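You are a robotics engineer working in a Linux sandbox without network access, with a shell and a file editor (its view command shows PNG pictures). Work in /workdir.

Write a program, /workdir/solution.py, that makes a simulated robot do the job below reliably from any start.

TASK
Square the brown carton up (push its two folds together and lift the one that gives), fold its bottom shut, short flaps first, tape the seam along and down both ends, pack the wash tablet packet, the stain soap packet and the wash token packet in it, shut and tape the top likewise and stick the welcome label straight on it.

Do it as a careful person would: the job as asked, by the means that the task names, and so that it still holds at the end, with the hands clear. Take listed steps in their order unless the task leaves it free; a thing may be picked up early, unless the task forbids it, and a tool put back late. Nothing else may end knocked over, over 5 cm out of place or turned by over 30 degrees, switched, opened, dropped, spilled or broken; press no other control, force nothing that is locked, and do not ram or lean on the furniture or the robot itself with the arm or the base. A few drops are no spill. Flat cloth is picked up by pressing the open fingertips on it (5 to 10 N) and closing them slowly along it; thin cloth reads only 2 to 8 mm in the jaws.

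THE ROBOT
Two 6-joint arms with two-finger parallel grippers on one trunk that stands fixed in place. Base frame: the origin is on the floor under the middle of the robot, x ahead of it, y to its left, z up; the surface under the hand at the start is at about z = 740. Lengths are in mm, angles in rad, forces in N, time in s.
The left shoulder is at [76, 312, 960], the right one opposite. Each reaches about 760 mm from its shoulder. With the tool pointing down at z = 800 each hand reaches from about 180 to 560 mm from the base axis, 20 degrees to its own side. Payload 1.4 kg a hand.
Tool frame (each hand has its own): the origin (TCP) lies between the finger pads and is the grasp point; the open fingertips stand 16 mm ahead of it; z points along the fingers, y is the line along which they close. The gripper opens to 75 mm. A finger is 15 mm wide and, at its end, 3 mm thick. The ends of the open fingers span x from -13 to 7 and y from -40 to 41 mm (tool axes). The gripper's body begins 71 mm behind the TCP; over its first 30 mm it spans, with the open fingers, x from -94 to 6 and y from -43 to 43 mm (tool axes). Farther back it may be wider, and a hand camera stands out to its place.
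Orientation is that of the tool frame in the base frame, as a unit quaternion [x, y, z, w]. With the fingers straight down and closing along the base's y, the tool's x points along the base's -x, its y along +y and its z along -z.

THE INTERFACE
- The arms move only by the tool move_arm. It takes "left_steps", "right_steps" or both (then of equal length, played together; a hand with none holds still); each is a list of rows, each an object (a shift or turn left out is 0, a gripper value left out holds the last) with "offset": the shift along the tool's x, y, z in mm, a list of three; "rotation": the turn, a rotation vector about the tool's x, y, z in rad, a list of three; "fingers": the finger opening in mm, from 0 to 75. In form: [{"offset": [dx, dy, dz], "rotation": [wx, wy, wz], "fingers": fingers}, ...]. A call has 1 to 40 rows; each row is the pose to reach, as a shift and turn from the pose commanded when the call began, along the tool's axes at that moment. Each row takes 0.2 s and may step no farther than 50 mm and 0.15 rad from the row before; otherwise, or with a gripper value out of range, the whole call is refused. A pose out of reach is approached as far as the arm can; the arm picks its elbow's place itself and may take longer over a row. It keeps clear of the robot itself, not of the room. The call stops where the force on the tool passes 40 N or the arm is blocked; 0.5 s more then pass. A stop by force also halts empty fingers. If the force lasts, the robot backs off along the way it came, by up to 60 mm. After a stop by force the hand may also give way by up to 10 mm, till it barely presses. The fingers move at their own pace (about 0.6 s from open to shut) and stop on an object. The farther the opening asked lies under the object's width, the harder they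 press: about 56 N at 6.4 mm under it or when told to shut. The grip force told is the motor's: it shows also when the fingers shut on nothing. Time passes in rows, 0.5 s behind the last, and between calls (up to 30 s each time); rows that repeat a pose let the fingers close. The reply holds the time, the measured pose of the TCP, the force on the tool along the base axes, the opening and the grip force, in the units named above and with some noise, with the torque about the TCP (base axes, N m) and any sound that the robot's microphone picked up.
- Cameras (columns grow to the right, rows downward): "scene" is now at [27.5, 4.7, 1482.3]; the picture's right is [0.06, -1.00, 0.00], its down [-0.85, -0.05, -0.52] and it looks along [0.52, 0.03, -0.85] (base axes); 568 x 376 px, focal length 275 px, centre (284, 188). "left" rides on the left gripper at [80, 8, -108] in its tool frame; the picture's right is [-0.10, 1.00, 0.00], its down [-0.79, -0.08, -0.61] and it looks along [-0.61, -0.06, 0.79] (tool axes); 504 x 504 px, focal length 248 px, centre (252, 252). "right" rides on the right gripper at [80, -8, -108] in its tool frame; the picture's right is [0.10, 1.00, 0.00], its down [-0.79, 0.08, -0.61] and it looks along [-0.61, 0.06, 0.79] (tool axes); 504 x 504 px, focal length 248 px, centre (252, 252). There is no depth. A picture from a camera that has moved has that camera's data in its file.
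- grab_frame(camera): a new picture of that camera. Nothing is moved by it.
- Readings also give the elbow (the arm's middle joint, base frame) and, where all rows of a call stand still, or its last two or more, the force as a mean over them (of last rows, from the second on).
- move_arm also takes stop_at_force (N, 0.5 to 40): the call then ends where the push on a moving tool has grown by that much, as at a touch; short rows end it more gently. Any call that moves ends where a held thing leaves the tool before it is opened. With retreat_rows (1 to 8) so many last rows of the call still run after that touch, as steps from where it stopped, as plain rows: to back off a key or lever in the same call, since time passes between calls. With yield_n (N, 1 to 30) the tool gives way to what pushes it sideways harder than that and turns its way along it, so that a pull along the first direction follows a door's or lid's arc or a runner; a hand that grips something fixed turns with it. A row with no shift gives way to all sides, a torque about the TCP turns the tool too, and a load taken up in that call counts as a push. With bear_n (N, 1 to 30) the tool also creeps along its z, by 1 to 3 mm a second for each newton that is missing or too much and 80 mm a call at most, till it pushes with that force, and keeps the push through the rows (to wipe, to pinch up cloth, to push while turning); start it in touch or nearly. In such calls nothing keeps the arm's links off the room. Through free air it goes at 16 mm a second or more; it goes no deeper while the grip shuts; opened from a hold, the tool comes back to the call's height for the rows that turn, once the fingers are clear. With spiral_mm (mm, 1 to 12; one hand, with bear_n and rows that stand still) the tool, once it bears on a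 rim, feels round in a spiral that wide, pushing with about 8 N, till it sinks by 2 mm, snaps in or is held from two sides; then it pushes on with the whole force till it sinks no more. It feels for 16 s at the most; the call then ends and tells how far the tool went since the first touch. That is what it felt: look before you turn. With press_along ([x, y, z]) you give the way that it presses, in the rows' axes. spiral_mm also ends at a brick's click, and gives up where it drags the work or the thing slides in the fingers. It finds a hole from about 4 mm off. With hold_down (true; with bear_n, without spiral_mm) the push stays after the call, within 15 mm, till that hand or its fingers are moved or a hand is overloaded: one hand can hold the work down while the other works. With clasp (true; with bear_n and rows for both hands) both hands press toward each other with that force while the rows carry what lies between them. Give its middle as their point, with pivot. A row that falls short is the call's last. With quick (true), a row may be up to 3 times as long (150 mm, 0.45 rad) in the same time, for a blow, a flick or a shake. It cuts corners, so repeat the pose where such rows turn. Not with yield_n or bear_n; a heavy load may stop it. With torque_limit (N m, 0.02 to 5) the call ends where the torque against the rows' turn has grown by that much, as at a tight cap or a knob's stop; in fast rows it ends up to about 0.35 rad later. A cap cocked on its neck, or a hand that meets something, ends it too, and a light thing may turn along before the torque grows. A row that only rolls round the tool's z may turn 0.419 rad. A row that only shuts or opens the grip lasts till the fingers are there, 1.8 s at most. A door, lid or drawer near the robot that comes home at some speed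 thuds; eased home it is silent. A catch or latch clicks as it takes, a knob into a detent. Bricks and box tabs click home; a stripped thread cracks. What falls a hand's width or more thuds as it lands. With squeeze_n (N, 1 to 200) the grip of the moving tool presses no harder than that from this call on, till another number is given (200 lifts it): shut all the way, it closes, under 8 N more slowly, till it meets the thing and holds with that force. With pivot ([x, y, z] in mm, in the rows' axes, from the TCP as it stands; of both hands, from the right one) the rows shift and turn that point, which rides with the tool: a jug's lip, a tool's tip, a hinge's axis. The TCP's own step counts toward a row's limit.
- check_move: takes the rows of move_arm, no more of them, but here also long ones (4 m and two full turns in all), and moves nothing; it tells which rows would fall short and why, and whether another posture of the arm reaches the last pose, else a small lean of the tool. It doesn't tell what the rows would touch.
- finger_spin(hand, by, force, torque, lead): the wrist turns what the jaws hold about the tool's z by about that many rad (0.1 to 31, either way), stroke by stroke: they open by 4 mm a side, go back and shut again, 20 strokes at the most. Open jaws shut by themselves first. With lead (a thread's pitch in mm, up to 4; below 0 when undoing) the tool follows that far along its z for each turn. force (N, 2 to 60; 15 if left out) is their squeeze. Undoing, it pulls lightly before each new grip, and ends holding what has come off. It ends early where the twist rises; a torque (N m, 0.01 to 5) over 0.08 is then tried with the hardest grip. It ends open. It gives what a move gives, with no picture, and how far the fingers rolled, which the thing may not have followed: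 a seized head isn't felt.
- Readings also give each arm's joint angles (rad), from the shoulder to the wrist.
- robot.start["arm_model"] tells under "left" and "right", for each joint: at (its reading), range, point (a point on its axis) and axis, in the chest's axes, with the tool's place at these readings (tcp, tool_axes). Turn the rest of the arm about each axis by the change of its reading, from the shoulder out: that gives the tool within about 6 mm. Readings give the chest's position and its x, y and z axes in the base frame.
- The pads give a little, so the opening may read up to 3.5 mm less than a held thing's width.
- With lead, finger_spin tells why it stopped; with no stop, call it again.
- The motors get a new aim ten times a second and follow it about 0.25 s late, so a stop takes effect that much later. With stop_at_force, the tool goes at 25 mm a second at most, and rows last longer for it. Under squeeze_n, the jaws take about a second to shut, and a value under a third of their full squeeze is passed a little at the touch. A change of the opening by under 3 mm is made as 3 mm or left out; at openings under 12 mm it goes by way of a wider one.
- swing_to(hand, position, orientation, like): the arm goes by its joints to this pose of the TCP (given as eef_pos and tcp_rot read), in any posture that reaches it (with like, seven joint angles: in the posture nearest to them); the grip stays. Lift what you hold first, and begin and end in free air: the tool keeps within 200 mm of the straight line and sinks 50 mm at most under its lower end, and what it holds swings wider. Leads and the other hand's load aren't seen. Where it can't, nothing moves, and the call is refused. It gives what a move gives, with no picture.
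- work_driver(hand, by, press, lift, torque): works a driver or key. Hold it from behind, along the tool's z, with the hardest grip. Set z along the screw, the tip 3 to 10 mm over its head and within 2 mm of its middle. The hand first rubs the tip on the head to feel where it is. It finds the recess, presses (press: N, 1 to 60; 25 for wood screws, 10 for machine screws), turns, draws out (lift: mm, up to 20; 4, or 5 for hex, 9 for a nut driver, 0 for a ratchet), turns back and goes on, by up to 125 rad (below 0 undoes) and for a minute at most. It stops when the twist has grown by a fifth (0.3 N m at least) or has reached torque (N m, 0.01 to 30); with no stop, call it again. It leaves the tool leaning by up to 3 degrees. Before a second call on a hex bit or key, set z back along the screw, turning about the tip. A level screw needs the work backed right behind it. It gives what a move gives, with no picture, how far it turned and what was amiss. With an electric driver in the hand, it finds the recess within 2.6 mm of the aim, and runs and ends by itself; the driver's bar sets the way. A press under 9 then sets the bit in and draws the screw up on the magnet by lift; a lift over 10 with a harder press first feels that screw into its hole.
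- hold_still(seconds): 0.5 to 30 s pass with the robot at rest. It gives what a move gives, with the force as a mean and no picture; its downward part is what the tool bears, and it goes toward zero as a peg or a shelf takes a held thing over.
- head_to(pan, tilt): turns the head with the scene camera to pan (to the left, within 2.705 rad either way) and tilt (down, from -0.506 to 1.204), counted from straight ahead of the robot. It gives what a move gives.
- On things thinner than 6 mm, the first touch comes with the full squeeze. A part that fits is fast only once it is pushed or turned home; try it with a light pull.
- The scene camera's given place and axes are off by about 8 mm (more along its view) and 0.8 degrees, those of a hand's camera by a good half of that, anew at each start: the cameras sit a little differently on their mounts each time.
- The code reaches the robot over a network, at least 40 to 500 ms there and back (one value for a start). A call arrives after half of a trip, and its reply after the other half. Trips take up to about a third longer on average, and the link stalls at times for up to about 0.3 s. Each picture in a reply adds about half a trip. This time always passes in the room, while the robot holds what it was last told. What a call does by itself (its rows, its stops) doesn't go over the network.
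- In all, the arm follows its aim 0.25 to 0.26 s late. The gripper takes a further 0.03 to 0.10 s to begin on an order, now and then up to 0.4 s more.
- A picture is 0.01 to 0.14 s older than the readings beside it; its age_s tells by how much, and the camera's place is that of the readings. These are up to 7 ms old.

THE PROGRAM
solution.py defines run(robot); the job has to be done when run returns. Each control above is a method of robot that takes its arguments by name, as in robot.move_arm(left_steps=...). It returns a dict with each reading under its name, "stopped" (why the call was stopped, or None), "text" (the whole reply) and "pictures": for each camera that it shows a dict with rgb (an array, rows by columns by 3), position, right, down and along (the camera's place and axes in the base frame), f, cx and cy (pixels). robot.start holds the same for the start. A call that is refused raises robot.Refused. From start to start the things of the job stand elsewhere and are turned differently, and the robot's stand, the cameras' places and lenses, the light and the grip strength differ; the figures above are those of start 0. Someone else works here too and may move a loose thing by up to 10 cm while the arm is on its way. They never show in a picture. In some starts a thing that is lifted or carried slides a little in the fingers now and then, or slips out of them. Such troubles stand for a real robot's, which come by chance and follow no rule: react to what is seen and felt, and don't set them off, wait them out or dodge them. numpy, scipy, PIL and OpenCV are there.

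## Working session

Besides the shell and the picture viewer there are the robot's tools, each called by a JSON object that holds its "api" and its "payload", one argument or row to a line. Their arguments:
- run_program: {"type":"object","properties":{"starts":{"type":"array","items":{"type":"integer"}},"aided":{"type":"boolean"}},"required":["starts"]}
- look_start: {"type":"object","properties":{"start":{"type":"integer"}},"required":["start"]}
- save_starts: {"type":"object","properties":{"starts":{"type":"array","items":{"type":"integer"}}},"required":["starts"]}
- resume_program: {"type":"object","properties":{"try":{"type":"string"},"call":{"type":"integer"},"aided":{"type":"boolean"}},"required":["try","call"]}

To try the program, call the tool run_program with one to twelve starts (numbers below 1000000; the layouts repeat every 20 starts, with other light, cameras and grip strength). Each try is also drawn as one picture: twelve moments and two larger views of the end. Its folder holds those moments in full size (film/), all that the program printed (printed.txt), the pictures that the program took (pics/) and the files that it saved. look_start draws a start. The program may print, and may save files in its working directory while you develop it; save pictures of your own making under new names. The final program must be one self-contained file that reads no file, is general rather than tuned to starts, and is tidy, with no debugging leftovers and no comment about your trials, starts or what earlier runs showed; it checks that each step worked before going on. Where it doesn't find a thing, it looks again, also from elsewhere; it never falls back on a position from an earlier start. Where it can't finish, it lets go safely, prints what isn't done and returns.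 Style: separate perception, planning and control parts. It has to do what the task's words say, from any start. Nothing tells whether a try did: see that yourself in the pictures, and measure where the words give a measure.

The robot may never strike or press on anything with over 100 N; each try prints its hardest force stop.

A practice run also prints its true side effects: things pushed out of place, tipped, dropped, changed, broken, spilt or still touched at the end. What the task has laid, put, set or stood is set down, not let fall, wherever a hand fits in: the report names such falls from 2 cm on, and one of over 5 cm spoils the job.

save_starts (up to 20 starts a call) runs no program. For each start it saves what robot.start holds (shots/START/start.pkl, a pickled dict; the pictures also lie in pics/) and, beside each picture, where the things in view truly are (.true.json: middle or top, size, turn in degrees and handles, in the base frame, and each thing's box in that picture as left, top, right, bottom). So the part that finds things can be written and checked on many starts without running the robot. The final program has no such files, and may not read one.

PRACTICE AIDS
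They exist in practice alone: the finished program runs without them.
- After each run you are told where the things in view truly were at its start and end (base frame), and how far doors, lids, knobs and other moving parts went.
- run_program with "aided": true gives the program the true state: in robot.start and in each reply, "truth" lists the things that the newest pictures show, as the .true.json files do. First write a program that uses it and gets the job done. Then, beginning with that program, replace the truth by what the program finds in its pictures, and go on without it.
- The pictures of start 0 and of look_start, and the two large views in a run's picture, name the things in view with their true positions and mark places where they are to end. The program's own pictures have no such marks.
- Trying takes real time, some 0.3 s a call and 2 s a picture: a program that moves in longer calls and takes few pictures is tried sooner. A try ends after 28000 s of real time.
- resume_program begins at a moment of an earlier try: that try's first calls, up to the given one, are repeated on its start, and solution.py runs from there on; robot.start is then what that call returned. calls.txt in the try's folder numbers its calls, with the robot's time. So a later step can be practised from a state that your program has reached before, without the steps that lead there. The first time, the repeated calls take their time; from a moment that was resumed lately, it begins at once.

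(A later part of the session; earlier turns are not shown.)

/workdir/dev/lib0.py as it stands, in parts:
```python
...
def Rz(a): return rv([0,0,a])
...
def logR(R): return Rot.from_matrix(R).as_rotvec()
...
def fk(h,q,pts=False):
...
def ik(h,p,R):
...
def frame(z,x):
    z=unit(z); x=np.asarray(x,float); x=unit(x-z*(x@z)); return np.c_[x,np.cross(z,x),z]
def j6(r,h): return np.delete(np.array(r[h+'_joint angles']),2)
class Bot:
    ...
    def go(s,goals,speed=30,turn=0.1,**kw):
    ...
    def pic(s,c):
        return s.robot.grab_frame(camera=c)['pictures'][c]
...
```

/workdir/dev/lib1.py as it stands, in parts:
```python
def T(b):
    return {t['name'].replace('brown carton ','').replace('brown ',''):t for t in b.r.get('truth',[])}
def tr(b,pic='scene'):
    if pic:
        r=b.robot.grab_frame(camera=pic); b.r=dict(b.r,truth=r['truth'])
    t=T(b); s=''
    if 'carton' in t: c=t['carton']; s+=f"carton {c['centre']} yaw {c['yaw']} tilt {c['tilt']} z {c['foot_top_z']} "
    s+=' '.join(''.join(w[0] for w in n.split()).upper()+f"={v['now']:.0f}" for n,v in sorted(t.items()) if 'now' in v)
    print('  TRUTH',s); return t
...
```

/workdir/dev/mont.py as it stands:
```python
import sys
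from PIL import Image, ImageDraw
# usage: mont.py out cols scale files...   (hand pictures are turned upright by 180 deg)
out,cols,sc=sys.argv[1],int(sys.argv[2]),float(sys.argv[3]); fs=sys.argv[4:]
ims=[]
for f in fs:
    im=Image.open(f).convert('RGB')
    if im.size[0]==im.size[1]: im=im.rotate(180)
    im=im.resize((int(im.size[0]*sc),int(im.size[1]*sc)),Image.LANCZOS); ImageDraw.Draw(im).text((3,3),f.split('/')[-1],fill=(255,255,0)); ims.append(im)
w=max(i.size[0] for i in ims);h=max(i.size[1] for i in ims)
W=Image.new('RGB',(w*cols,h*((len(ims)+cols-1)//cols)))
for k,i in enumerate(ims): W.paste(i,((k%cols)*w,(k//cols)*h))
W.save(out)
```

```bash
cd /workdir/dev; R=../runs/005_start5; head -48 $R/printed.txt | grep -v TRUTH | cut -c1-140; P=$R/pics;  python3 mont.py /tmp/a.png 2 1.2 $(ls $P/0*_left.png | sed -n 3p) $(ls $P/0*_right.png | sed -n 3p) $(ls $P/0*_scene.png | sed -n 3,4p)
```

```text
  t 3.1 left at [345.2 211.6 887.6] err [ 0.2   -1.4    3.744] [ 0.455 -0.362 -0.022] F [1.8, -0.6, 1.3] w 0.0 None
  t 3.1 right at [ 343.5 -223.8  884.5] err [-1.5   -0.8    0.644] [-0.344 -0.    -0.   ] F [-3.6, 0.3, -0.8] w 0.0 None
  t 4.9 left at [345.8 212.5 775.3] err [ 0.8   -0.5    1.444] [ 0.344 -0.362 -0.022] F [-1.7, 0.6, 0.7] w 0.0 None
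  t 4.9 right at [ 351.7 -217.1  791.7] err [ 6.7    5.9   17.844] [ 2.63  -1.166 -0.075] F [0.0, 0.7, 6.9] w 0.0 None
  t 6.1 left at [345.5 212.9 765.2] err [ 0.5   -0.1    1.344] [ 0.344 -0.332  0.089] F [0.4, -0.6, 1.8] w 0.0 None
  t 6.1 right at [ 353.9 -213.1  788.4] err [ 8.9    9.9   24.544] [ 4.188 -1.919  0.079] F [-3.6, 0.4, 14.2] w 0.0 None
  t 7.2 left at [344.9 212.9 760.2] err [-0.1   -0.1    1.344] [ 0.455 -0.111  0.03 ] F [0.7, -0.5, 0.3] w 0.0 None
  t 7.2 right at [ 354.6 -209.7  786.9] err [ 9.6   13.3   28.044] [ 5.022 -2.089  0.271] F [-4.6, -0.4, 18.9] w 0.0 None
  t 8.3 left at [345.7 212.  758.3] err [ 0.7   -1.     4.444] [ 0.093 -0.332  0.089] F [-0.6, -0.9, 2.2] w 0.0 None
  t 8.3 right at [ 355.2 -210.7  786.9] err [10.2   12.3   33.044] [ 5.056 -2.032  0.049] F [-7.7, -0.9, 20.5] w 0.0 None
  t 9.4 left at [346.8 209.3 756.2] err [ 1.8   -3.7    7.344] [-0.852 -0.302  0.2  ] F [-1.4, -1.0, 4.0] w 0.0 None
  t 9.4 right at [ 355.2 -210.4  787. ] err [10.2   12.6   38.144] [ 5.384 -2.2    0.241] F [-8.0, -2.0, 25.3] w 0.0 None
  t 10.5 left at [347.8 206.8 754.4] err [ 2.8   -6.2   10.544] [-1.576 -0.302  0.2  ] F [-1.0, 0.0, 5.3] w 0.0 None
  t 10.5 right at [ 355.  -209.3  787.4] err [10.    13.7   43.544] [ 5.781 -2.091  0.271] F [-11.1, -2.2, 27.6] w 0.0 None
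  t 11.6 left at [348.8 205.  752.8] err [ 3.8   -8.    13.944] [-2.41  -0.184  0.643] F [-0.9, -1.0, 7.6] w 0.0 None
  t 11.6 right at [ 353.7 -208.7  785.5] err [ 8.7   14.3   46.644] [ 6.724 -1.699  0.138] F [-10.0, -3.1, 29.8] w 0.0 None
  t 12.7 left at [349.4 204.3 752.2] err [ 4.4   -8.7   18.344] [-2.74  -0.154  0.753] F [-3.5, -0.1, 10.6] w 0.0 None
  t 12.7 right at [ 353.7 -208.2  785.5] err [ 8.7   14.8   51.644] [ 7.195 -1.588  0.168] F [-14.4, -3.6, 33.4] w 0.0 None
  t 13.9 left at [348.8 205.5 753.4] err [ 3.8   -7.5    4.544] [-2.41   0.097  0.805] F [3.2, -2.3, 1.3] w 0.0 None
  t 13.9 right at [ 355.  -208.   788.5] err [10.    15.    39.644] [ 7.195 -2.031  0.049] F [-7.0, -1.8, 20.6] w 0.0 None
  t 16.7 left at [348.4 201.8 753.7] err [3.4   3.8   4.844] [-0.158 -0.265  0.783] F [1.0, 4.5, 4.5] w 0.0 None
  t 16.7 right at [ 355.6 -207.1  787.8] err [10.6    0.9   38.944] [ 5.056 -1.424 -1.331] F [-10.8, -9.8, 27.0] w 0.0 None
  t 17.8 left at [348.3 201.3 753.5] err [3.3   8.3   4.644] [0.455 0.216 1.247] F [-0.1, 6.8, 7.6] w 0.0 None
  t 17.8 right at [ 355.7 -206.7  787.3] err [10.7   -3.7   38.444] [ 3.607 -0.884 -2.017] F [-9.6, -11.9, 27.8] w 0.0 None
  t 19.0 left at [349.2 198.3 753.6] err [ 4.2   10.3    4.744] [ 1.177 -0.235  0.893] F [1.2, 4.7, 5.8] w 0.0 None
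  t 19.0 right at [ 356.1 -206.1  786.9] err [11.1   -8.1   38.044] [ 2.3   -0.676 -2.792] F [-9.6, -11.2, 29.4] w 0.0 None
  t 20.1 left at [349.1 197.2 753.6] err [ 4.1   14.2    4.744] [ 1.51  -0.006  1.307] F [-0.9, 7.4, 7.9] w 0.0 None
  t 20.1 right at [ 355.9 -205.5  785.6] err [ 10.9   -12.5    36.744] [ 1.324 -0.417 -3.313] F [-12.1, -13.6, 29.6] w 0.0 None
  t 21.2 left at [350.3 192.5 753.8] err [ 5.3   14.5    4.944] [ 2.233 -0.397  1.174] F [-0.7, 7.3, 7.3] w 0.0 None
  t 21.2 right at [ 355.9 -205.3  785.2] err [ 10.9   -17.3    36.344] [ 0.048 -0.128 -3.951] F [-12.1, -13.9, 31.4] w 0.0 None
  t 22.3 left at [350.1 191.9 753.8] err [ 5.1   18.9    4.944] [ 2.456 -0.198  1.477] F [0.4, 9.5, 9.3] w 0.0 None
  t 22.3 right at [ 355.2 -205.   782.7] err [ 10.2   -22.     33.844] [-1.259 -0.01  -4.393] F [-11.4, -16.6, 31.4] w 0.0 None
  t 24.8 left at [350.  191.9 753.9] err [ 5.    13.9    5.044] [ 2.456 -0.198  1.477] F [-0.1, 6.8, 6.8] w 0.0 None
  t 24.8 right at [ 356.2 -205.7  784.7] err [ 11.2   -18.233  23.642] [-1.26  -0.63  -3.848] F [-6.4, -10.8, 21.7] w 0.0 None
  t 26.7 left at [349.8 191.8 754.1] err [ 4.8   13.8    5.244] [ 2.456 -0.227  1.366] F [0.9, 6.0, 5.2] w 0.0 None
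  t 26.7 right at [ 346.5 -188.1  778.8] err [ 1.5   -2.227  5.633] [-1.149 -0.273 -0.311] F [1.1, 0.2, 3.2] w 0.0 None
  t 29.0 left at [349.7 191.5 754.1] err [ 4.7   13.5    5.244] [ 2.456 -0.227  1.366] F [0.8, 5.8, 6.6] w 0.0 None
  t 29.0 right at [ 344. -184.  792.] err [-1.    -4.443 -4.739] [-1.038  0.081  0.14 ] F [-1.3, -1.2, -0.3] w 0.0 None
```

View /tmp/a.png

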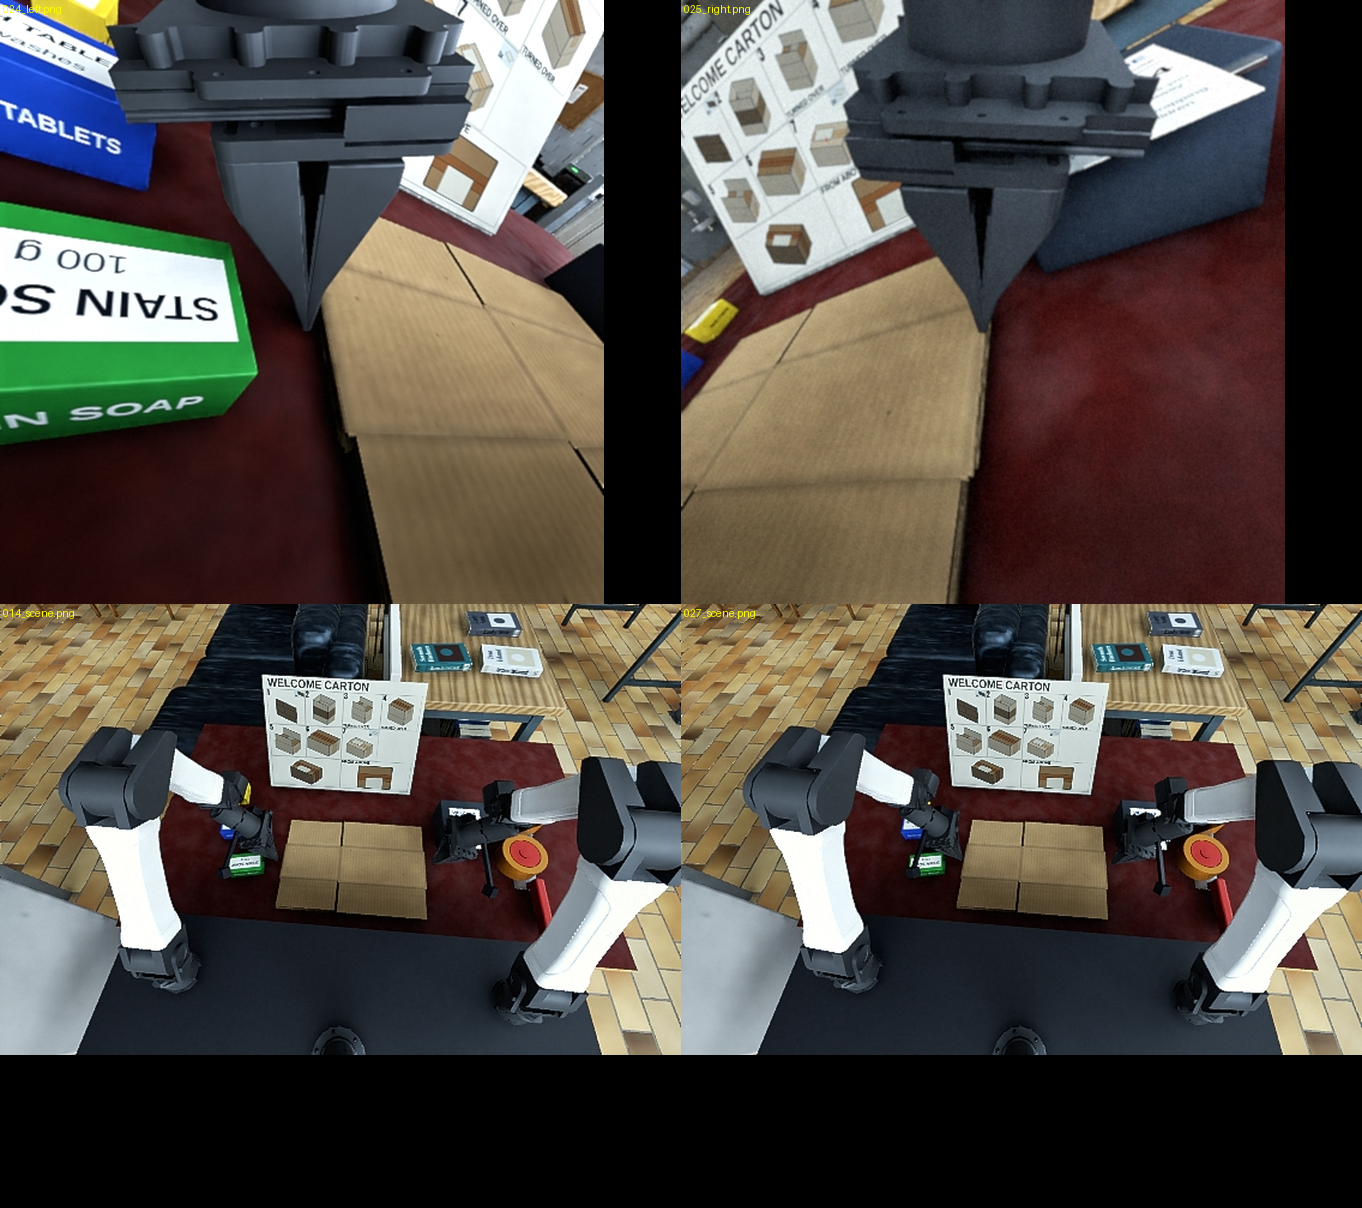

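```bash
cd /workdir/dev; cat >> lib0.py <<'EOF'
_LOG=[]
def print(*a):
    if not _LOG: _LOG.append(open('log.txt','w') if __name__!='__main__' else __import__('sys').stdout)
    _LOG[0].write(' '.join(str(x) for x in a)+'\n'); _LOG[0].flush()
np.set_printoptions(precision=1)
EOF
cat > e2.py <<'EOF'
def run(robot):
    b=Bot(robot); t=tr(b); c=t['carton']; a=np.radians(c['yaw']); ex=Rz(a)[:,0]; ey=Rz(a)[:,1]; ez=np.array([0,0,1.]); o=np.array([*c['centre'][:2],740.])
    tl=np.radians(25)
    RL=frame(-ez*np.cos(tl)+ex*np.sin(tl),-ey); RR=frame(-ez*np.cos(tl)-ex*np.sin(tl),-ey)
    tipL=lambda x,z:o+ex*x+ez*z-RL[:,2]*16
    tipR=lambda x,z:o+ex*x+ez*z-RR[:,2]*16
    b.go({'left':(tipL(-125,130),RL,0),'right':(tipR(275,130),RR,0)})
    b.go({'left':(tipL(-125,20),RL,0),'right':(tipR(275,20),RR,0)})
    for z in [10,5,0,-3]:
        b.go({'left':(tipL(-125,z),RL,0),'right':(tipR(275,z),RR,0)})
    for x in [10,20,30,35]:
        b.go({'left':(tipL(-125+x,0),RL,0),'right':(tipR(275-x,1),RR,0)}); tr(b)
    b.pic('left'); b.pic('right')
    for an in [5,10,20,30,45,60,75,90,100]:
        r=132; an=np.radians(an)
        b.go({'left':(tipL(-92,0),RL,0),'right':(tipR(110+r*np.cos(an),r*np.sin(an)),RR,0)},speed=8); tr(b)
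    b.pic('left'); b.pic('right')
    b.go({'right':(tipR(200,160),RR,0)},speed=8); tr(b)
    robot.hold_still(seconds=3); tr(b)
EOF
cat lib0.py lib1.py e2.py > ../solution.py
```

```text
(no output)
```

{"api": "run_program", "payload": {
  "starts": [2],
  "aided": true
}}

```text
start 2: the program ran to its end; ended at 45 s after 41 calls; force stops 0; side effects: wc carton right is still touched; wc carton left is still touched; picture: runs/006_start2/film.png
truly, at the start (base frame, mm): brown carton middle [334.0, 103.0, 742.0], turned -88.0 degrees; wash tablet packet middle [406.0, 318.0, 758.0], turned 73.0 degrees; brown carton inside top [289.0, 102.0, 818.0], turned -88.0 degrees; stain soap packet middle [351.0, 425.0, 755.0], turned -156.0 degrees; wash token packet middle [246.0, 266.0, 755.0], turned -65.0 degrees; welcome label middle [516.0, -228.0, 815.0], turned -92.0 degrees; brown carton back bottom flap middle [249.0, -49.0, 751.0], turned to 0.0 degrees (shut 90.0, open 0.0); brown carton back wall middle [338.0, -47.0, 751.0], turned to 178.0 degrees (shut 90.0, open 0.0); brown carton front bottom flap middle [245.0, 101.0, 742.0], turned to 0.0 degrees (shut 90.0, open 0.0); brown carton left bottom flap middle [248.0, 136.0, 748.0], turned to 0.0 degrees (shut 90.0, open 0.0); brown carton left wall middle [333.0, 138.0, 748.0], turned to 2.0 degrees (shut 90.0, open 0.0); brown carton back top flap middle [427.0, -44.0, 751.0], turned to 0.0 degrees (shut 90.0, open 0.0); brown carton front top flap middle [422.0, 106.0, 742.0], turned to 0.0 degrees (shut 90.0, open 0.0); brown carton left top flap middle [417.0, 141.0, 748.0], turned to 0.0 degrees (shut 90.0, open 0.0); leaflet middle [645.0, 157.0, 873.0], turned -80.0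 degrees; label feeder middle [542.0, -229.0, 777.0], turned -92.0 degrees
truly, at the end (base frame, mm): brown carton middle [332.0, 119.0, 789.0], turned -89.0 degrees; wash tablet packet middle [406.0, 318.0, 758.0], turned 73.0 degrees; brown carton inside top [288.0, 150.0, 859.0], turned -89.0 degrees; stain soap packet middle [351.0, 425.0, 755.0], turned -156.0 degrees; wash token packet middle [246.0, 266.0, 755.0], turned -65.0 degrees; welcome label middle [516.0, -228.0, 815.0], turned -92.0 degrees; brown carton left wall middle [331.0, 153.0, 780.0], turned to 2.0 degrees (shut 90.0, open 0.0); brown carton right wall middle [334.0, -49.0, 868.0], turned to 2.0 degrees (shut 90.0, open 0.0); brown carton left top flap middle [416.0, 154.0, 778.0], turned to 0.0 degrees (shut 90.0, open 0.0); brown carton left bottom flap middle [246.0, 153.0, 781.0], turned to 0.0 degrees (shut 90.0, open 0.0); brown carton back wall middle [333.0, -14.0, 859.0], turned to 178.0 degrees (shut 90.0, open 0.0); brown carton right bottom flap middle [249.0, -49.0, 870.0], turned to -0.0 degrees (shut 90.0, open 0.0); brown carton front top flap middle [420.0, 119.0, 787.0], turned to 0.3 degrees (shut 90.0, open 0.0); brown carton front bottom flap middle [243.0, 118.0, 790.0], turned to -0.0 degrees (shut 90.0, open 0.0); brown carton back top flap middle [422.0, -13.0, 858.0], turned to 0.0 degrees (shut 90.0, open 0.0); brown carton back bottom flap middle [245.0, -14.0, 861.0], turned to 0.0 degrees (shut 90.0, open 0.0)
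truly, parts that move: brown carton back bottom flap turns from 90 (shut) to 0 (open) degrees: 0 at the start, 0 to 0 on the way, 0 at the end; brown carton back wall turns from 90 (shut) to 0 (open) degrees: 178 at the start, 178 to 178 on the way, 178 at the end; brown carton front bottom flap turns from 90 (shut) to 0 (open) degrees: 0 at the start, 0 to 0 on the way, -0 at the end; brown carton left bottom flap turns from 90 (shut) to 0 (open) degrees: 0 at the start, 0 to 0 on the way, 0 at the end; brown carton left wall turns from 90 (shut) to 0 (open) degrees: 2 at the start, 2 to 2 on the way, 2 at the end; brown carton back top flap turns from 90 (shut) to 0 (open) degrees: 0 at the start, 0 to 0 on the way, 0 at the end; brown carton front top flap turns from 90 (shut) to 0 (open) degrees: 0 at the start, 0 to 0.3 on the way, 0.3 at the end; brown carton left top flap turns from 90 (shut) to 0 (open) degrees: 0 at the start, 0 to 0 on the way, 0 at the end
```

```bash
cd /workdir/dev; R=$(ls -d ../runs/* | tail -1); cat $R/log.txt | cut -c1-140; P=$R/pics;  python3 mont.py /tmp/a.png 3 1 $(ls $P/0*_left.png | sed -n 2,3p) $(ls $P/0*_right.png | sed -n 2,3p) $(ls $P/0*_scene.png | tail -3| head -2)
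```

```text
  TRUTH carton [334.0, 103.0, 742.0] yaw -88.0 tilt 0 z [740.0, 743.0] BBF=0 BTF=0 BW=178 FBF=0 FTF=0 LBF=0 LTF=0 LW=2
  t 2.8 left at [330.2 237.3 886.9] err [0.8 2.6 2.4] [ 0.2 -0.1  0.2] F [1.0, 0.3, 0.3] w 0.0 None
  t 2.8 right at [ 343.6 -177.5  886.6] err [-0.2  1.1  2.1] [-0.2 -0.2 -0.4] F [-1.7, -0.2, 0.3] w 0.0 None
  t 4.5 left at [329.7 235.4 776.6] err [0.3 0.7 2.1] [ 0.2 -0.2 -0.1] F [0.3, 0.5, 0.7] w 0.0 None
  t 4.5 right at [ 343.4 -176.8  777. ] err [-0.4  1.8  2.5] [-0.1 -0.4 -0.2] F [0.2, -0.1, 0.5] w 0.0 None
  t 5.5 left at [329.7 234.8 765.8] err [0.3 0.1 1.3] [ 0.2 -0.2 -0.1] F [0.3, 0.5, 1.2] w 0.0 None
  t 5.5 right at [ 343.9 -177.9  766.4] err [0.1 0.7 1.9] [-0.3 -0.2 -0.3] F [0.2, -1.1, 1.0] w 0.0 None
  t 6.6 left at [329.7 235.3 760.5] err [0.3 0.6 1. ] [ 0.2  0.1 -0.1] F [-0.4, -0.5, 1.2] w 0.0 None
  t 6.6 right at [ 344.4 -177.8  761.5] err [0.6 0.8 2. ] [-0.2 -0.3 -0.3] F [-0.1, 0.4, 2.3] w 0.0 None
  t 7.6 left at [330.  235.3 757.1] err [0.6 0.6 2.6] [ 0.2 -0.1  0. ] F [-1.6, 1.4, 4.8] w 0.0 None
  t 7.6 right at [ 343.7 -178.3  756.2] err [-0.1  0.3  1.7] [-0.3 -0.1 -0.4] F [-0.5, 0.8, 0.8] w 0.0 None
  t 8.7 left at [330.  235.3 757. ] err [0.6 0.6 5.5] [ 0.2 -0.1  0. ] F [-1.6, 0.5, 5.2] w 0.0 None
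  t 8.7 right at [ 343.8 -178.4  753.3] err [-0.   0.2  1.8] [-0.3 -0.  -0.4] F [-0.7, 0.2, 1.3] w 0.0 None
  t 9.7 left at [331.2 229.5 757.4] err [1.4 4.8 2.9] [ 0.7 -0.1  0.3] F [-1.1, 1.6, 2.2] w 0.0 None
  t 9.7 right at [ 341.8 -168.8  754. ] err [-1.7 -0.2 -1.5] [-0.2  0.3 -0.3] F [1.3, -1.1, -0.4] w 0.0 None
  TRUTH carton [334.0, 103.0, 742.0] yaw -88.0 tilt 0 z [740.0, 743.0] BBF=0 BTF=0 BW=178 FBF=0 FTF=0 LBF=0 LTF=0 LW=2
  t 11.2 left at [332.8 219.6 757.3] err [2.7 4.9 2.8] [ 1.1 -0.5  0.1] F [2.6, 4.4, 1.7] w 0.0 None
  t 11.2 right at [ 340.7 -159.8  754.5] err [-2.4 -1.2 -1. ] [-0.2  0.3 -0.2] F [-1.0, -0.9, -0.3] w 0.0 None
  TRUTH carton [334.0, 104.0, 742.0] yaw -88.0 tilt 0 z [740.0, 743.0] BBF=0 BTF=0 BW=178 FBF=0 FTF=0 LBF=0 LTF=0 LW=2
  t 12.8 left at [332.3 218.4 757.3] err [ 1.9 13.7  2.8] [ 2.5 -0.1  0.6] F [1.2, 7.0, 6.2] w 0.0 None
  t 12.8 right at [ 340.9 -158.2  753.2] err [-1.9 -9.6 -2.3] [-1.8  0.3 -0.6] F [-2.1, -5.8, 1.6] w 0.0 None
  TRUTH carton [334.0, 104.0, 742.0] yaw -88.0 tilt 0 z [740.0, 744.0] BBF=0 BTF=0 BW=178 FBF=0 FTF=0 LBF=0 LTF=0 LW=2
  t 14.3 left at [332.5 217.7 757.4] err [ 1.9 18.   2.9] [ 3.7 -0.1  0.4] F [0.9, 8.0, 6.5] w 0.0 None
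  t 14.3 right at [ 341.2 -157.4  753.7] err [ -1.4 -13.8  -1.8] [-2.6  0.2 -0.5] F [-1.2, -5.7, 2.6] w 0.0 None
  TRUTH carton [334.0, 104.0, 742.0] yaw -88.0 tilt 0 z [740.0, 744.0] BBF=0 BTF=0 BW=178 FBF=0 FTF=-0 LBF=0 LTF=0 LW=2
  t 17.1 left at [332.5 218.1 757.4] err [ 1.9 16.4  2.9] [ 3.7 -0.1  0.4] F [0.1, 5.2, 5.5] w 0.0 None
  t 17.1 right at [ 341.  -157.9  759.4] err [ -1.7 -12.8  -6.6] [-2.6  0.3 -0.5] F [0.3, -2.9, -1.3] w 0.0 None
  TRUTH carton [333.0, 104.0, 744.0] yaw -88.0 tilt 1 z [741.0, 747.0] BBF=0 BTF=0 BW=178 FBF=-0 FTF=-0 LBF=0 LTF=0 LW=2 RBF=-0 RW=2
  t 18.8 left at [332.5 218.1 757.3] err [ 1.9 16.4  2.8] [ 3.7 -0.1  0.4] F [0.0, 5.8, 5.9] w 0.0 None
  t 18.8 right at [ 340.7 -157.4  770.2] err [ -1.9 -13.8  -7.2] [-2.7  0.2 -0.3] F [-0.3, -3.8, -1.8] w 0.0 None
  TRUTH carton [333.0, 104.0, 747.0] yaw -88.0 tilt 2 z [741.0, 753.0] BBF=0 BTF=0 BW=178 FBF=-0 FTF=-0 LBF=0 LTF=0 LW=2 RBF=-0 RW=2
  t 20.8 left at [332.5 218.1 757.3] err [ 1.9 16.4  2.8] [ 3.7 -0.1  0.4] F [0.5, 6.3, 6.5] w 0.0 None
  t 20.8 right at [ 339.  -155.1  791.1] err [ -3.4 -17.4  -8.5] [-3.8  0.5 -0.3] F [-0.7, -4.9, -0.5] w 0.0 None
  TRUTH carton [333.0, 104.0, 753.0] yaw -89.0 tilt 6 z [740.0, 766.0] BBF=0 BTF=0 BW=178 FBF=-0 FTF=-0 LBF=0 LTF=0 LW=2 RBF=-0 RW=2
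  t 22.7 left at [332.5 218.1 757.3] err [ 1.9 16.4  2.8] [ 3.7 -0.1  0.4] F [-0.3, 5.6, 5.3] w 0.0 None
  t 22.7 right at [ 339.2 -151.6  809.7] err [ -2.9 -23.7 -10.8] [-5.4  0.6 -0.3] F [0.5, -6.3, -1.2] w 0.0 None
  TRUTH carton [333.0, 105.0, 758.0] yaw -89.0 tilt 8 z [740.0, 777.0] BBF=0 BTF=0 BW=178 FBF=-0 FTF=-0 LBF=0 LTF=0 LW=2 RBF=-0 RW=2
  t 25.1 left at [332.5 218.2 757.3] err [ 1.9 16.5  2.8] [ 3.7 -0.1  0.4] F [0.0, 5.8, 5.6] w 0.0 None
  t 25.1 right at [ 336.5 -145.5  833.7] err [ -4.8 -38.5 -14.1] [-9.   0.9 -0.6] F [-0.7, -10.2, 0.1] w 0.0 None
  TRUTH carton [332.0, 106.0, 765.0] yaw -89.0 tilt 12 z [740.0, 790.0] BBF=0 BTF=0 BW=178 FBF=-0 FTF=0 LBF=0 LTF=0 LW=2 RBF=-0 RW=2
  t 27.4 left at [332.5 218.3 757.2] err [ 1.9 16.6  2.7] [ 3.7 -0.   0.2] F [-0.3, 6.3, 6.6] w 0.0 None
  t 27.4 right at [ 332.6 -138.1  852.7] err [ -7.8 -58.4 -16.1] [-13.7   1.5  -0.8] F [0.1, -14.6, 2.2] w 0.0 None
  TRUTH carton [330.0, 107.0, 771.0] yaw -90.0 tilt 15 z [740.0, 801.0] BBF=0 BTF=0 BW=178 FBF=-0 FTF=0 LBF=0 LTF=0 LW=2 RBF=-0 RW=2
  t 29.8 left at [332.5 218.5 757.2] err [ 1.9 16.8  2.7] [ 3.7 -0.2  0.2] F [0.1, 7.4, 7.7] w 0.0 None
  t 29.8 right at [ 330.5 -130.6  866.9] err [ -8.8 -82.8 -15.1] [-18.8   1.5  -1.3] F [-0.2, -20.3, 5.3] w 0.0 None
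  TRUTH carton [330.0, 108.0, 775.0] yaw -90.0 tilt 17 z [740.0, 810.0] BBF=0 BTF=0 BW=178 FBF=-0 FTF=-0 LBF=0 LTF=0 LW=2 RBF=-0 RW=2
  t 32.2 left at [332.3 220.1 757.1] err [ 1.7 18.4  2.6] [ 3.9 -0.   0.3] F [-0.5, 9.0, 9.2] w 0.0 None
  t 32.2 right at [ 327.9 -124.3  869.2] err [ -10.2 -110.6  -17.3] [-25.3   2.1  -1.8] F [3.2, -23.5, 6.9] w 0.0 None
  TRUTH carton [329.0, 110.0, 776.0] yaw -91.0 tilt 18 z [740.0, 811.0] BBF=0 BTF=0 BW=178 FBF=-0 FTF=0 LBF=0 LTF=0 LW=2 RBF=-0 RW=2
  t 34.1 left at [332.4 223.6 757.1] err [ 1.8 21.9  2.6] [ 4.4 -0.1  0.4] F [-0.1, 9.7, 9.9] w 0.0 None
  t 34.1 right at [ 324.5 -118.9  867.4] err [ -12.8 -128.1  -17.1] [-29.3   2.7  -1.6] F [-1.8, -27.1, 6.8] w 0.0 None
  TRUTH carton [327.0, 114.0, 775.0] yaw -92.0 tilt 17 z [740.0, 811.0] BBF=0 BTF=0 BW=178 FBF=-0 FTF=0 LBF=0 LTF=0 LW=2 RBF=-0 RW=2
  t 39.5 right at [ 335.3 -116.7  909.9] err [ -5.9 -13.1  -4.6] [-3.9  1.8 -0.4] F [2.0, -3.8, 2.5] w 0.0 None
  TRUTH carton [331.0, 119.0, 789.0] yaw -89.0 tilt 25 z [740.0, 837.0] BBF=0 BTF=0 BW=178 FBF=-0 FTF=0 LBF=0 LTF=0 LW=2 RBF=-0 RW=2
  TRUTH carton [332.0, 119.0, 789.0] yaw -89.0 tilt 25 z [740.0, 837.0] BBF=0 BTF=0 BW=178 FBF=-0 FTF=0 LBF=0 LTF=0 LW=2 RBF=-0 RW=2
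```

View /tmp/a.png

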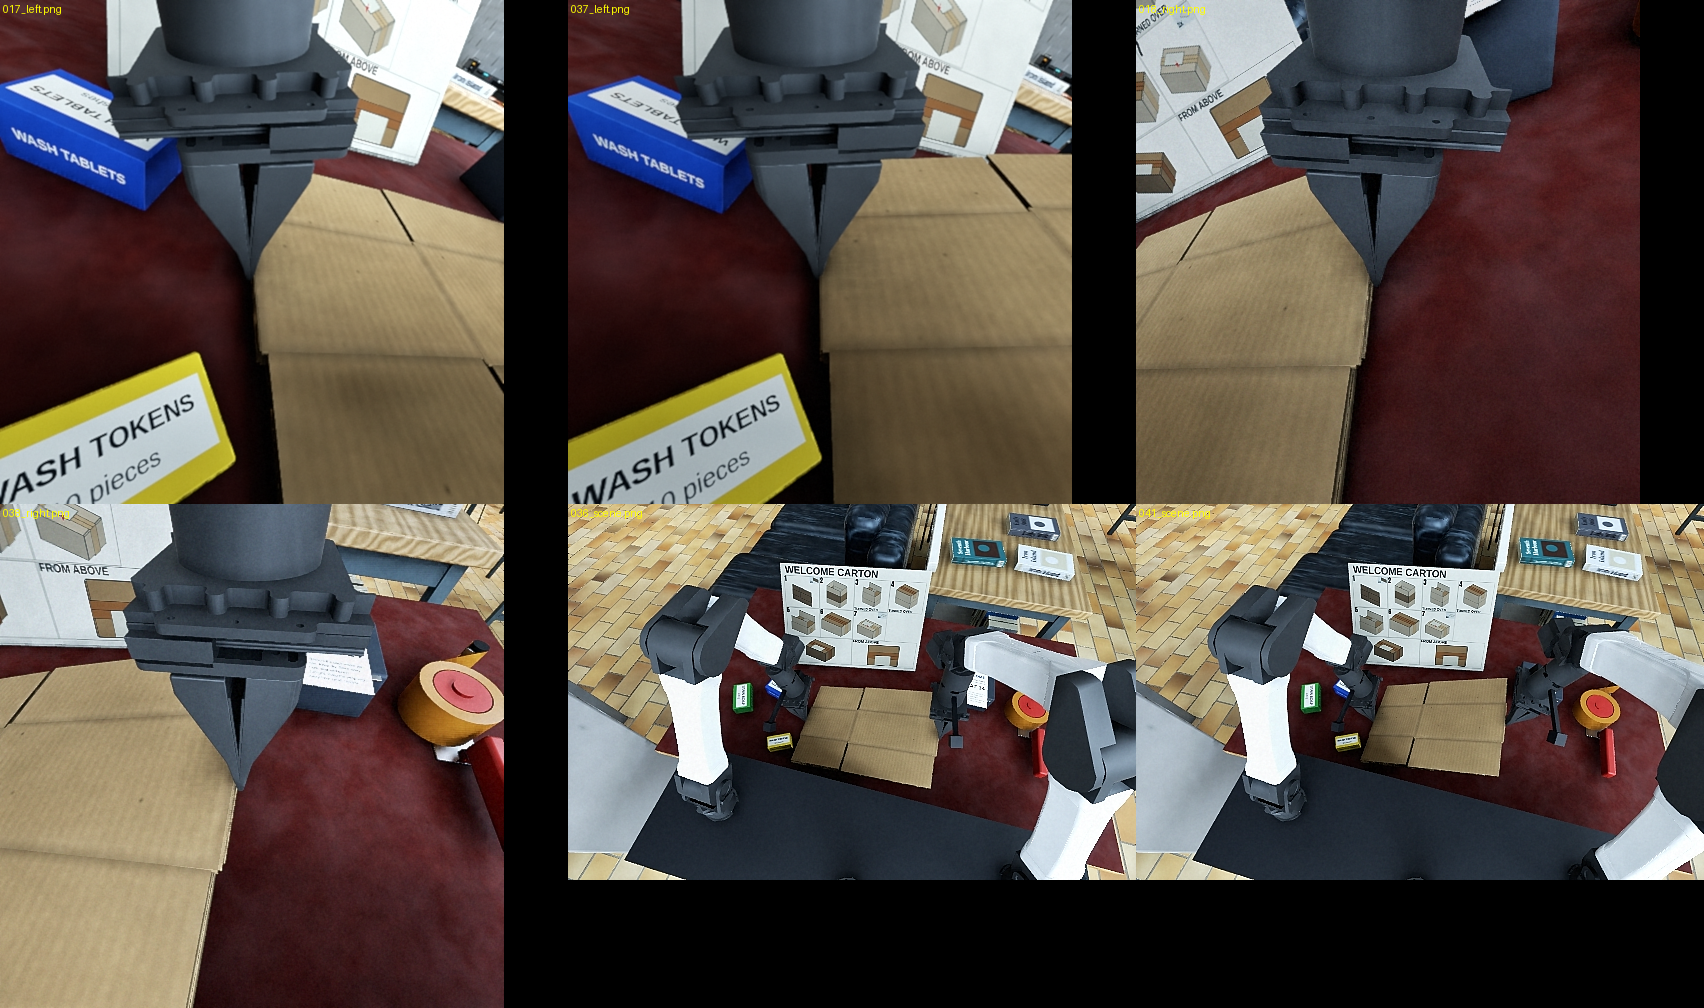

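```bash
cd /workdir/dev; cat >> lib1.py <<'EOF'
REC=[]
_show=Bot.show
def show(s,h):
    _show(s,h); REC.append((h,s.cmd[h],{k:v for k,v in s.r.items() if k not in('pictures','arm_model')})); pickle.dump(REC,open('rec.pkl','wb'))
Bot.show=show
def jac(h,q):
    p,R=fk(h,q); J=np.zeros((6,6))
    for i in range(6):
        d=q.copy(); d[i]+=1e-5; p2,R2=fk(h,d); J[:3,i]=(p2-p)/1e-5/1000; J[3:,i]=logR(R2@R.T)/1e-5
    return J
KQ=np.array([80,80,80,10,10,10.])
def loaded(h,p,R,F,at=(0,0,16),M=(0,0,0)):
    """command that brings the tool to p,R while it exerts F at the tool point 'at'"""
    q=ik(h,p,R); F=np.array(F,float); W=np.r_[F,np.cross(R@np.array(at)/1000,F)+M]
    return fk(h,q+jac(h,q).T@W/KQ)
EOF
sed -i "s/{v\['now'\]:.0f}/{v['now']:.1f}/" lib1.py
cat > e2.py <<'EOF'
def run(robot):
    b=Bot(robot); t=tr(b); c=t['carton']; a=np.radians(c['yaw']); ex=Rz(a)[:,0]; ey=Rz(a)[:,1]; ez=np.array([0,0,1.]); o=np.array([*c['centre'][:2],740.])
    tl=np.radians(40)
    RL=frame(-ez*np.cos(tl)+ex*np.sin(tl),-ey); RR=frame(-ez*np.cos(tl)-ex*np.sin(tl),-ey)
    tipL=lambda x,z:o+ex*x+ez*z-RL[:,2]*16
    tipR=lambda x,z:o+ex*x+ez*z-RR[:,2]*16
    b.go({'left':(tipL(-125,130),RL,0),'right':(tipR(275,130),RR,0)})
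    b.go({'left':(tipL(-125,20),RL,0),'right':(tipR(275,20),RR,0)})
    b.go({'left':(tipL(-125,0),RL,0),'right':(tipR(275,0),RR,0)})
    b.go({'left':(tipL(-110,0),RL,0),'right':(tipR(260,0),RR,0)})
    for F,z in [(4,0),(8,0),(8,10),(12,15),(16,15),(20,15),(25,15),(30,15),(34,15),(34,30)]:
        b.go({'left':(*loaded('left',tipL(-112,0),RL,ex*F),0),'right':(*loaded('right',tipR(262,z),RR,-ex*F),0)},speed=10); tr(b,None)
    tr(b); b.pic('left'); b.pic('right')
EOF
cat lib0.py lib1.py e2.py > ../solution.py
cat > fitk.py <<'EOF'
import sys
exec(open('lib0.py').read()); exec(open('lib1.py').read())
np.set_printoptions(precision=3)
D=[];Tq=[]
for f in sys.argv[1:]:
  for h,(p,R),r in pickle.load(open(f,'rb')):
    q=j6(r,h); qc=ik(h,p,R)
    if qc is None or r['stopped']: continue
    D.append(qc-q); Tq.append(-jac(h,q).T@np.r_[r[h+'_ft_force'],r[h+'_torque']])
D=np.array(D);Tq=np.array(Tq)
for i in range(6):
    k=(D[:,i]@Tq[:,i])/(D[:,i]@D[:,i]); print(i,k,np.std(Tq[:,i]-k*D[:,i]),np.abs(D[:,i]).max())
EOF
```

```text
(no output)
```

{"api": "run_program", "payload": {
  "starts": [2],
  "aided": true
}}

```text
start 2: the program ran to its end; ended at 21 s after 18 calls; force stops 0; side effects: wc carton right is still touched; wc carton left is still touched; picture: runs/007_start2/film.png
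truly, at the start (base frame, mm): brown carton middle [334.0, 103.0, 742.0], turned -88.0 degrees; wash tablet packet middle [406.0, 318.0, 758.0], turned 73.0 degrees; brown carton inside top [289.0, 102.0, 818.0], turned -88.0 degrees; stain soap packet middle [351.0, 425.0, 755.0], turned -156.0 degrees; wash token packet middle [246.0, 266.0, 755.0], turned -65.0 degrees; welcome label middle [516.0, -228.0, 815.0], turned -92.0 degrees; brown carton back bottom flap middle [249.0, -49.0, 751.0], turned to 0.0 degrees (shut 90.0, open 0.0); brown carton back wall middle [338.0, -47.0, 751.0], turned to 178.0 degrees (shut 90.0, open 0.0); brown carton front bottom flap middle [245.0, 101.0, 742.0], turned to 0.0 degrees (shut 90.0, open 0.0); brown carton left bottom flap middle [248.0, 136.0, 748.0], turned to 0.0 degrees (shut 90.0, open 0.0); brown carton left wall middle [333.0, 138.0, 748.0], turned to 2.0 degrees (shut 90.0, open 0.0); brown carton back top flap middle [427.0, -44.0, 751.0], turned to 0.0 degrees (shut 90.0, open 0.0); brown carton front top flap middle [422.0, 106.0, 742.0], turned to 0.0 degrees (shut 90.0, open 0.0); brown carton left top flap middle [417.0, 141.0, 748.0], turned to 0.0 degrees (shut 90.0, open 0.0); leaflet middle [645.0, 157.0, 873.0], turned -80.0 degrees; label feeder middle [542.0, -229.0, 777.0], turned -92.0 degrees
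truly, at the end (base frame, mm): brown carton middle [316.0, 76.0, 775.0], turned -83.0 degrees; wash tablet packet middle [405.0, 316.0, 758.0], turned 73.0 degrees; brown carton inside top [269.0, 94.0, 848.0], turned -83.0 degrees; stain soap packet middle [351.0, 425.0, 755.0], turned -156.0 degrees; wash token packet middle [246.0, 266.0, 755.0], turned -65.0 degrees; welcome label middle [516.0, -228.0, 815.0], turned -92.0 degrees; brown carton right wall middle [334.0, -80.0, 864.0], turned to 29.3 degrees (shut 90.0, open 0.0); brown carton left wall middle [309.0, 131.0, 800.0], turned to 29.3 degrees (shut 90.0, open 0.0); brown carton back wall middle [327.0, -24.0, 889.0], turned to 150.7 degrees (shut 90.0, open 0.0); brown carton left top flap middle [394.0, 141.0, 800.0], turned to 0.0 degrees (shut 90.0, open 0.0); brown carton right bottom flap middle [249.0, -90.0, 864.0], turned to 0.0 degrees (shut 90.0, open 0.0); brown carton right top flap middle [418.0, -70.0, 864.0], turned to 0.0 degrees (shut 90.0, open 0.0); brown carton left bottom flap middle [225.0, 121.0, 800.0], turned to 0.0 degrees (shut 90.0, open 0.0); brown carton back bottom flap middle [239.0, -35.0, 889.0], turned to 0.0 degrees (shut 90.0, open 0.0); brown carton back top flap middle [415.0, -14.0, 889.0], turned to 0.0 degrees (shut 90.0, open 0.0); brown carton front bottom flap middle [227.0, 65.0, 775.0], turned to 0.1 degrees (shut 90.0, open 0.0)
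truly, parts that move: brown carton back bottom flap turns from 90 (shut) to 0 (open) degrees: 0 at the start, 0 to 0 on the way, 0 at the end; brown carton back wall turns from 90 (shut) to 0 (open) degrees: 178 at the start, 116.2 to 178 on the way, 150.7 at the end; brown carton front bottom flap turns from 90 (shut) to 0 (open) degrees: 0 at the start, 0 to 0.1 on the way, 0.1 at the end; brown carton left bottom flap turns from 90 (shut) to 0 (open) degrees: 0 at the start, 0 to 0 on the way, 0 at the end; brown carton left wall turns from 90 (shut) to 0 (open) degrees: 2 at the start, 2 to 63.8 on the way, 29.3 at the end; brown carton back top flap turns from 90 (shut) to 0 (open) degrees: 0 at the start, 0 to 0 on the way, 0 at the end; brown carton front top flap turns from 90 (shut) to 0 (open) degrees: 0 at the start, 0 to 1.3 on the way, 1.2 at the end; brown carton left top flap turns from 90 (shut) to 0 (open) degrees: 0 at the start, 0 to 0 on the way, 0 at the end
```

```bash
cd /workdir/dev; R=$(ls -d ../runs/* | tail -1); cat $R/log.txt | cut -c1-130; python3 fitk.py $R/rec.pkl; P=$R/pics;  python3 mont.py /tmp/a.png 3 1 $(ls $P/0*_left.png | tail -1) $(ls $P/0*_right.png | tail -1) $(ls $P/0*_scene.png | tail -1)
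```

```text
  TRUTH carton [334.0, 103.0, 742.0] yaw -88.0 tilt 0 z [740.0, 743.0] BBF=0.0 BTF=0.0 BW=178.0 FBF=0.0 FTF=0.0 LBF=0.0 LTF=0.0 LW
  t 2.8 left at [329.3 238.4 884. ] err [0.  0.2 1.7] [ 0.3  0.1 -0.1] F [0.5, 0.6, 0.7] w 0.0 None
  t 2.8 right at [ 341.9 -180.5  883.1] err [-2.1  1.6  0.8] [-0.  0. -0.] F [-2.5, 0.3, 0.0] w 0.0 None
  t 4.5 left at [329.7 238.5 774.6] err [0.4 0.3 2.3] [ 0.4 -0.2 -0.2] F [-0.2, 0.1, 0.7] w 0.0 None
  t 4.5 right at [ 343.5 -180.9  774. ] err [-0.5  1.2  1.7] [-0.1 -0.4  0.1] F [0.2, -0.2, 0.5] w 0.0 None
  t 5.5 left at [331.  237.3 759.1] err [ 1.7 -0.9  6.8] [-0.2 -0.6 -0.1] F [-2.7, -0.5, 4.6] w 0.0 None
  t 5.5 right at [ 342.  -180.8  753.7] err [-2.   1.3  1.4] [-0.1 -0.   0.1] F [1.3, -0.9, 0.3] w 0.0 None
  t 6.6 left at [332.4 225.4 756.8] err [2.6 2.2 4.5] [-0.1 -0.5  0.4] F [1.1, 2.3, 2.0] w 0.0 None
  t 6.6 right at [ 343.4 -167.2  752.5] err [-0.  -0.1  0.2] [-0.  -0.2 -0.1] F [0.6, -0.4, 0.2] w 0.0 None
  t 7.8 left at [331.1 223.3 757.3] err [ 3.3  9.5 -1.5] [ 2.4 -0.9  0.1] F [-0.8, 2.9, 1.7] w 0.0 None
  t 7.8 right at [ 341.8 -164.7  754.4] err [-0.1 -6.9 -4.5] [-2.4 -0.3 -0.2] F [-0.6, -2.3, 1.1] w 0.0 None
  TRUTH carton [333.0, 103.0, 742.0] yaw -88.0 tilt 0 z [740.0, 743.0] BBF=0.0 BTF=0.0 BW=178.0 FBF=0.0 FTF=0.0 LBF=0.0 LTF=0.0 LW
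  t 9.1 left at [330.8 222.5 757.6] err [ 5.1 19.6 -8.1] [ 5.5 -1.6 -0. ] F [-0.6, 7.0, 1.2] w 0.0 None
  t 9.1 right at [ 344.8 -163.3  755.9] err [  4.8 -16.4 -10.1] [-5.  -1.2 -0.4] F [-0.6, -7.4, -1.2] w 0.0 None
  TRUTH carton [334.0, 103.0, 742.0] yaw -88.0 tilt 0 z [740.0, 744.0] BBF=0.0 BTF=0.0 BW=178.0 FBF=0.0 FTF=0.0 LBF=0.0 LTF=0.0 LW
  t 10.1 left at [330.9 222.5 757.5] err [ 5.2 19.6 -8.2] [ 5.5 -1.6 -0. ] F [-1.0, 6.2, 2.3] w 0.0 None
  t 10.1 right at [ 345.3 -163.2  763.3] err [  5.4 -16.3 -12.7] [-4.9 -1.4 -0.5] F [1.9, -6.6, -1.2] w 0.0 None
  TRUTH carton [334.0, 103.0, 744.0] yaw -88.0 tilt 1 z [740.0, 748.0] BBF=0.0 BTF=0.0 BW=178.0 FBF=0.0 FTF=0.0 LBF=0.0 LTF=0.0 LW
  t 11.4 left at [330.6 221.1 757.7] err [  7.1  28.6 -15.4] [ 8.5 -2.   0.2] F [-0.9, 12.1, 1.8] w 0.0 None
  t 11.4 right at [ 344.6 -162.2  768.9] err [  6.9 -25.8 -19.6] [-7.7 -2.  -1.1] F [0.5, -9.5, -0.9] w 0.0 None
  TRUTH carton [333.0, 103.0, 743.0] yaw -88.0 tilt 1 z [740.0, 747.0] BBF=0.0 BTF=0.0 BW=175.2 FBF=-0.0 FTF=0.0 LBF=0.0 LTF=0.0 L
  t 12.6 left at [328.8 220.2 758.1] err [  7.6  37.6 -22.8] [11.6 -2.8  0.1] F [-0.6, 15.2, 4.0] w 0.0 None
  t 12.6 right at [ 345.8 -160.4  772. ] err [ 10.6 -33.9 -24.3] [-10.3  -2.9  -1.5] F [0.9, -14.9, 1.9] w 0.0 None
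  TRUTH carton [334.0, 102.0, 742.0] yaw -87.0 tilt 0 z [740.0, 743.0] BBF=0.0 BTF=0.0 BW=171.8 FBF=-0.0 FTF=0.0 LBF=0.0 LTF=0.0 L
  t 13.9 left at [327.3 219.4 759. ] err [  8.4  46.2 -30. ] [14.4 -3.6 -0.3] F [-2.4, 16.9, 0.0] w 0.0 None
  t 13.9 right at [ 346.6 -159.5  774. ] err [ 14.1 -42.5 -30.5] [-13.1  -3.9  -2. ] F [1.5, -16.7, 1.6] w 0.0 None
  TRUTH carton [334.0, 102.0, 742.0] yaw -87.0 tilt 0 z [740.0, 744.0] BBF=0.0 BTF=0.0 BW=171.2 FBF=0.0 FTF=0.0 LBF=0.0 LTF=0.0 LW
  t 15.2 left at [326.7 218.4 759.6] err [ 10.8  56.2 -40.1] [18.1 -4.8 -0.5] F [0.6, 24.8, -0.3] w 0.0 None
  t 15.2 right at [ 347.4 -157.8  775.8] err [ 18.7 -51.9 -39.3] [-16.5  -5.   -2.9] F [0.8, -23.3, 3.3] w 0.0 None
  TRUTH carton [334.0, 102.0, 742.0] yaw -87.0 tilt 0 z [740.0, 743.0] BBF=0.0 BTF=0.0 BW=170.5 FBF=0.0 FTF=0.0 LBF=0.0 LTF=0.0 LW
  t 16.5 left at [324.9 216.9 760.4] err [ 11.9  64.8 -50.4] [21.8 -6.  -0.8] F [0.0, 27.5, 2.1] w 0.0 None
  t 16.5 right at [ 348.2 -156.3  778.9] err [ 23.5 -60.6 -47.3] [-19.6  -6.4  -4.1] F [3.8, -24.2, 1.5] w 0.0 None
  TRUTH carton [334.0, 102.0, 742.0] yaw -87.0 tilt 0 z [740.0, 743.0] BBF=0.0 BTF=0.0 BW=169.4 FBF=0.0 FTF=0.0 LBF=0.0 LTF=0.0 LW
  t 17.8 left at [323.5 216.7 760.8] err [ 12.9  72.  -59.2] [24.7 -6.9 -0.9] F [-2.5, 33.6, 3.7] w 0.0 None
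  t 17.8 right at [ 348.9 -152.5  789.5] err [ 27.7 -64.3 -45.8] [-19.6  -6.8  -5. ] F [-0.8, -34.5, 6.5] w 0.0 None
  TRUTH carton [334.0, 102.0, 742.0] yaw -87.0 tilt 0 z [740.0, 744.0] BBF=0.0 BTF=0.0 BW=164.6 FBF=0.0 FTF=0.0 LBF=0.0 LTF=0.0 LW
  t 19.3 left at [320.9 196.3 771. ] err [ 10.3  51.6 -49. ] [20.1 -5.9 -1.3] F [-1.0, 4.9, -0.9] w 0.0 None
  t 19.3 right at [ 338.5 -105.5  869. ] err [ 17.4 -17.2  18.7] [ 1.5 -0.9 -3.8] F [0.4, -4.6, -0.4] w 0.0 None
  TRUTH carton [332.0, 77.0, 754.0] yaw -86.0 tilt 1 z [750.0, 758.0] BBF=0.0 BTF=0.0 BW=116.2 FBF=0.0 FTF=0.0 LBF=0.0 LTF=0.0 LW=
  TRUTH carton [326.0, 19.0, 801.0] yaw -85.0 tilt 32 z [740.0, 861.0] BBF=0.0 BTF=0.0 BW=147.0 FBF=-0.0 FTF=1.3 LBF=0.0 LTF=0.0 L
0 74.77313348965178 1.1678132014506721 0.11745516725316911
1 27.392458846005006 0.5225934363440426 0.04269628952691995
2 31.055787711013462 0.5370382714318996 0.01659777065088619
3 9.867745575333625 0.27916651077297966 0.04343336157560668
4 8.872472963558518 0.5093324773123274 0.43790357127762514
5 9.260174541331386 0.15246590488852807 0.1184351577948255
```

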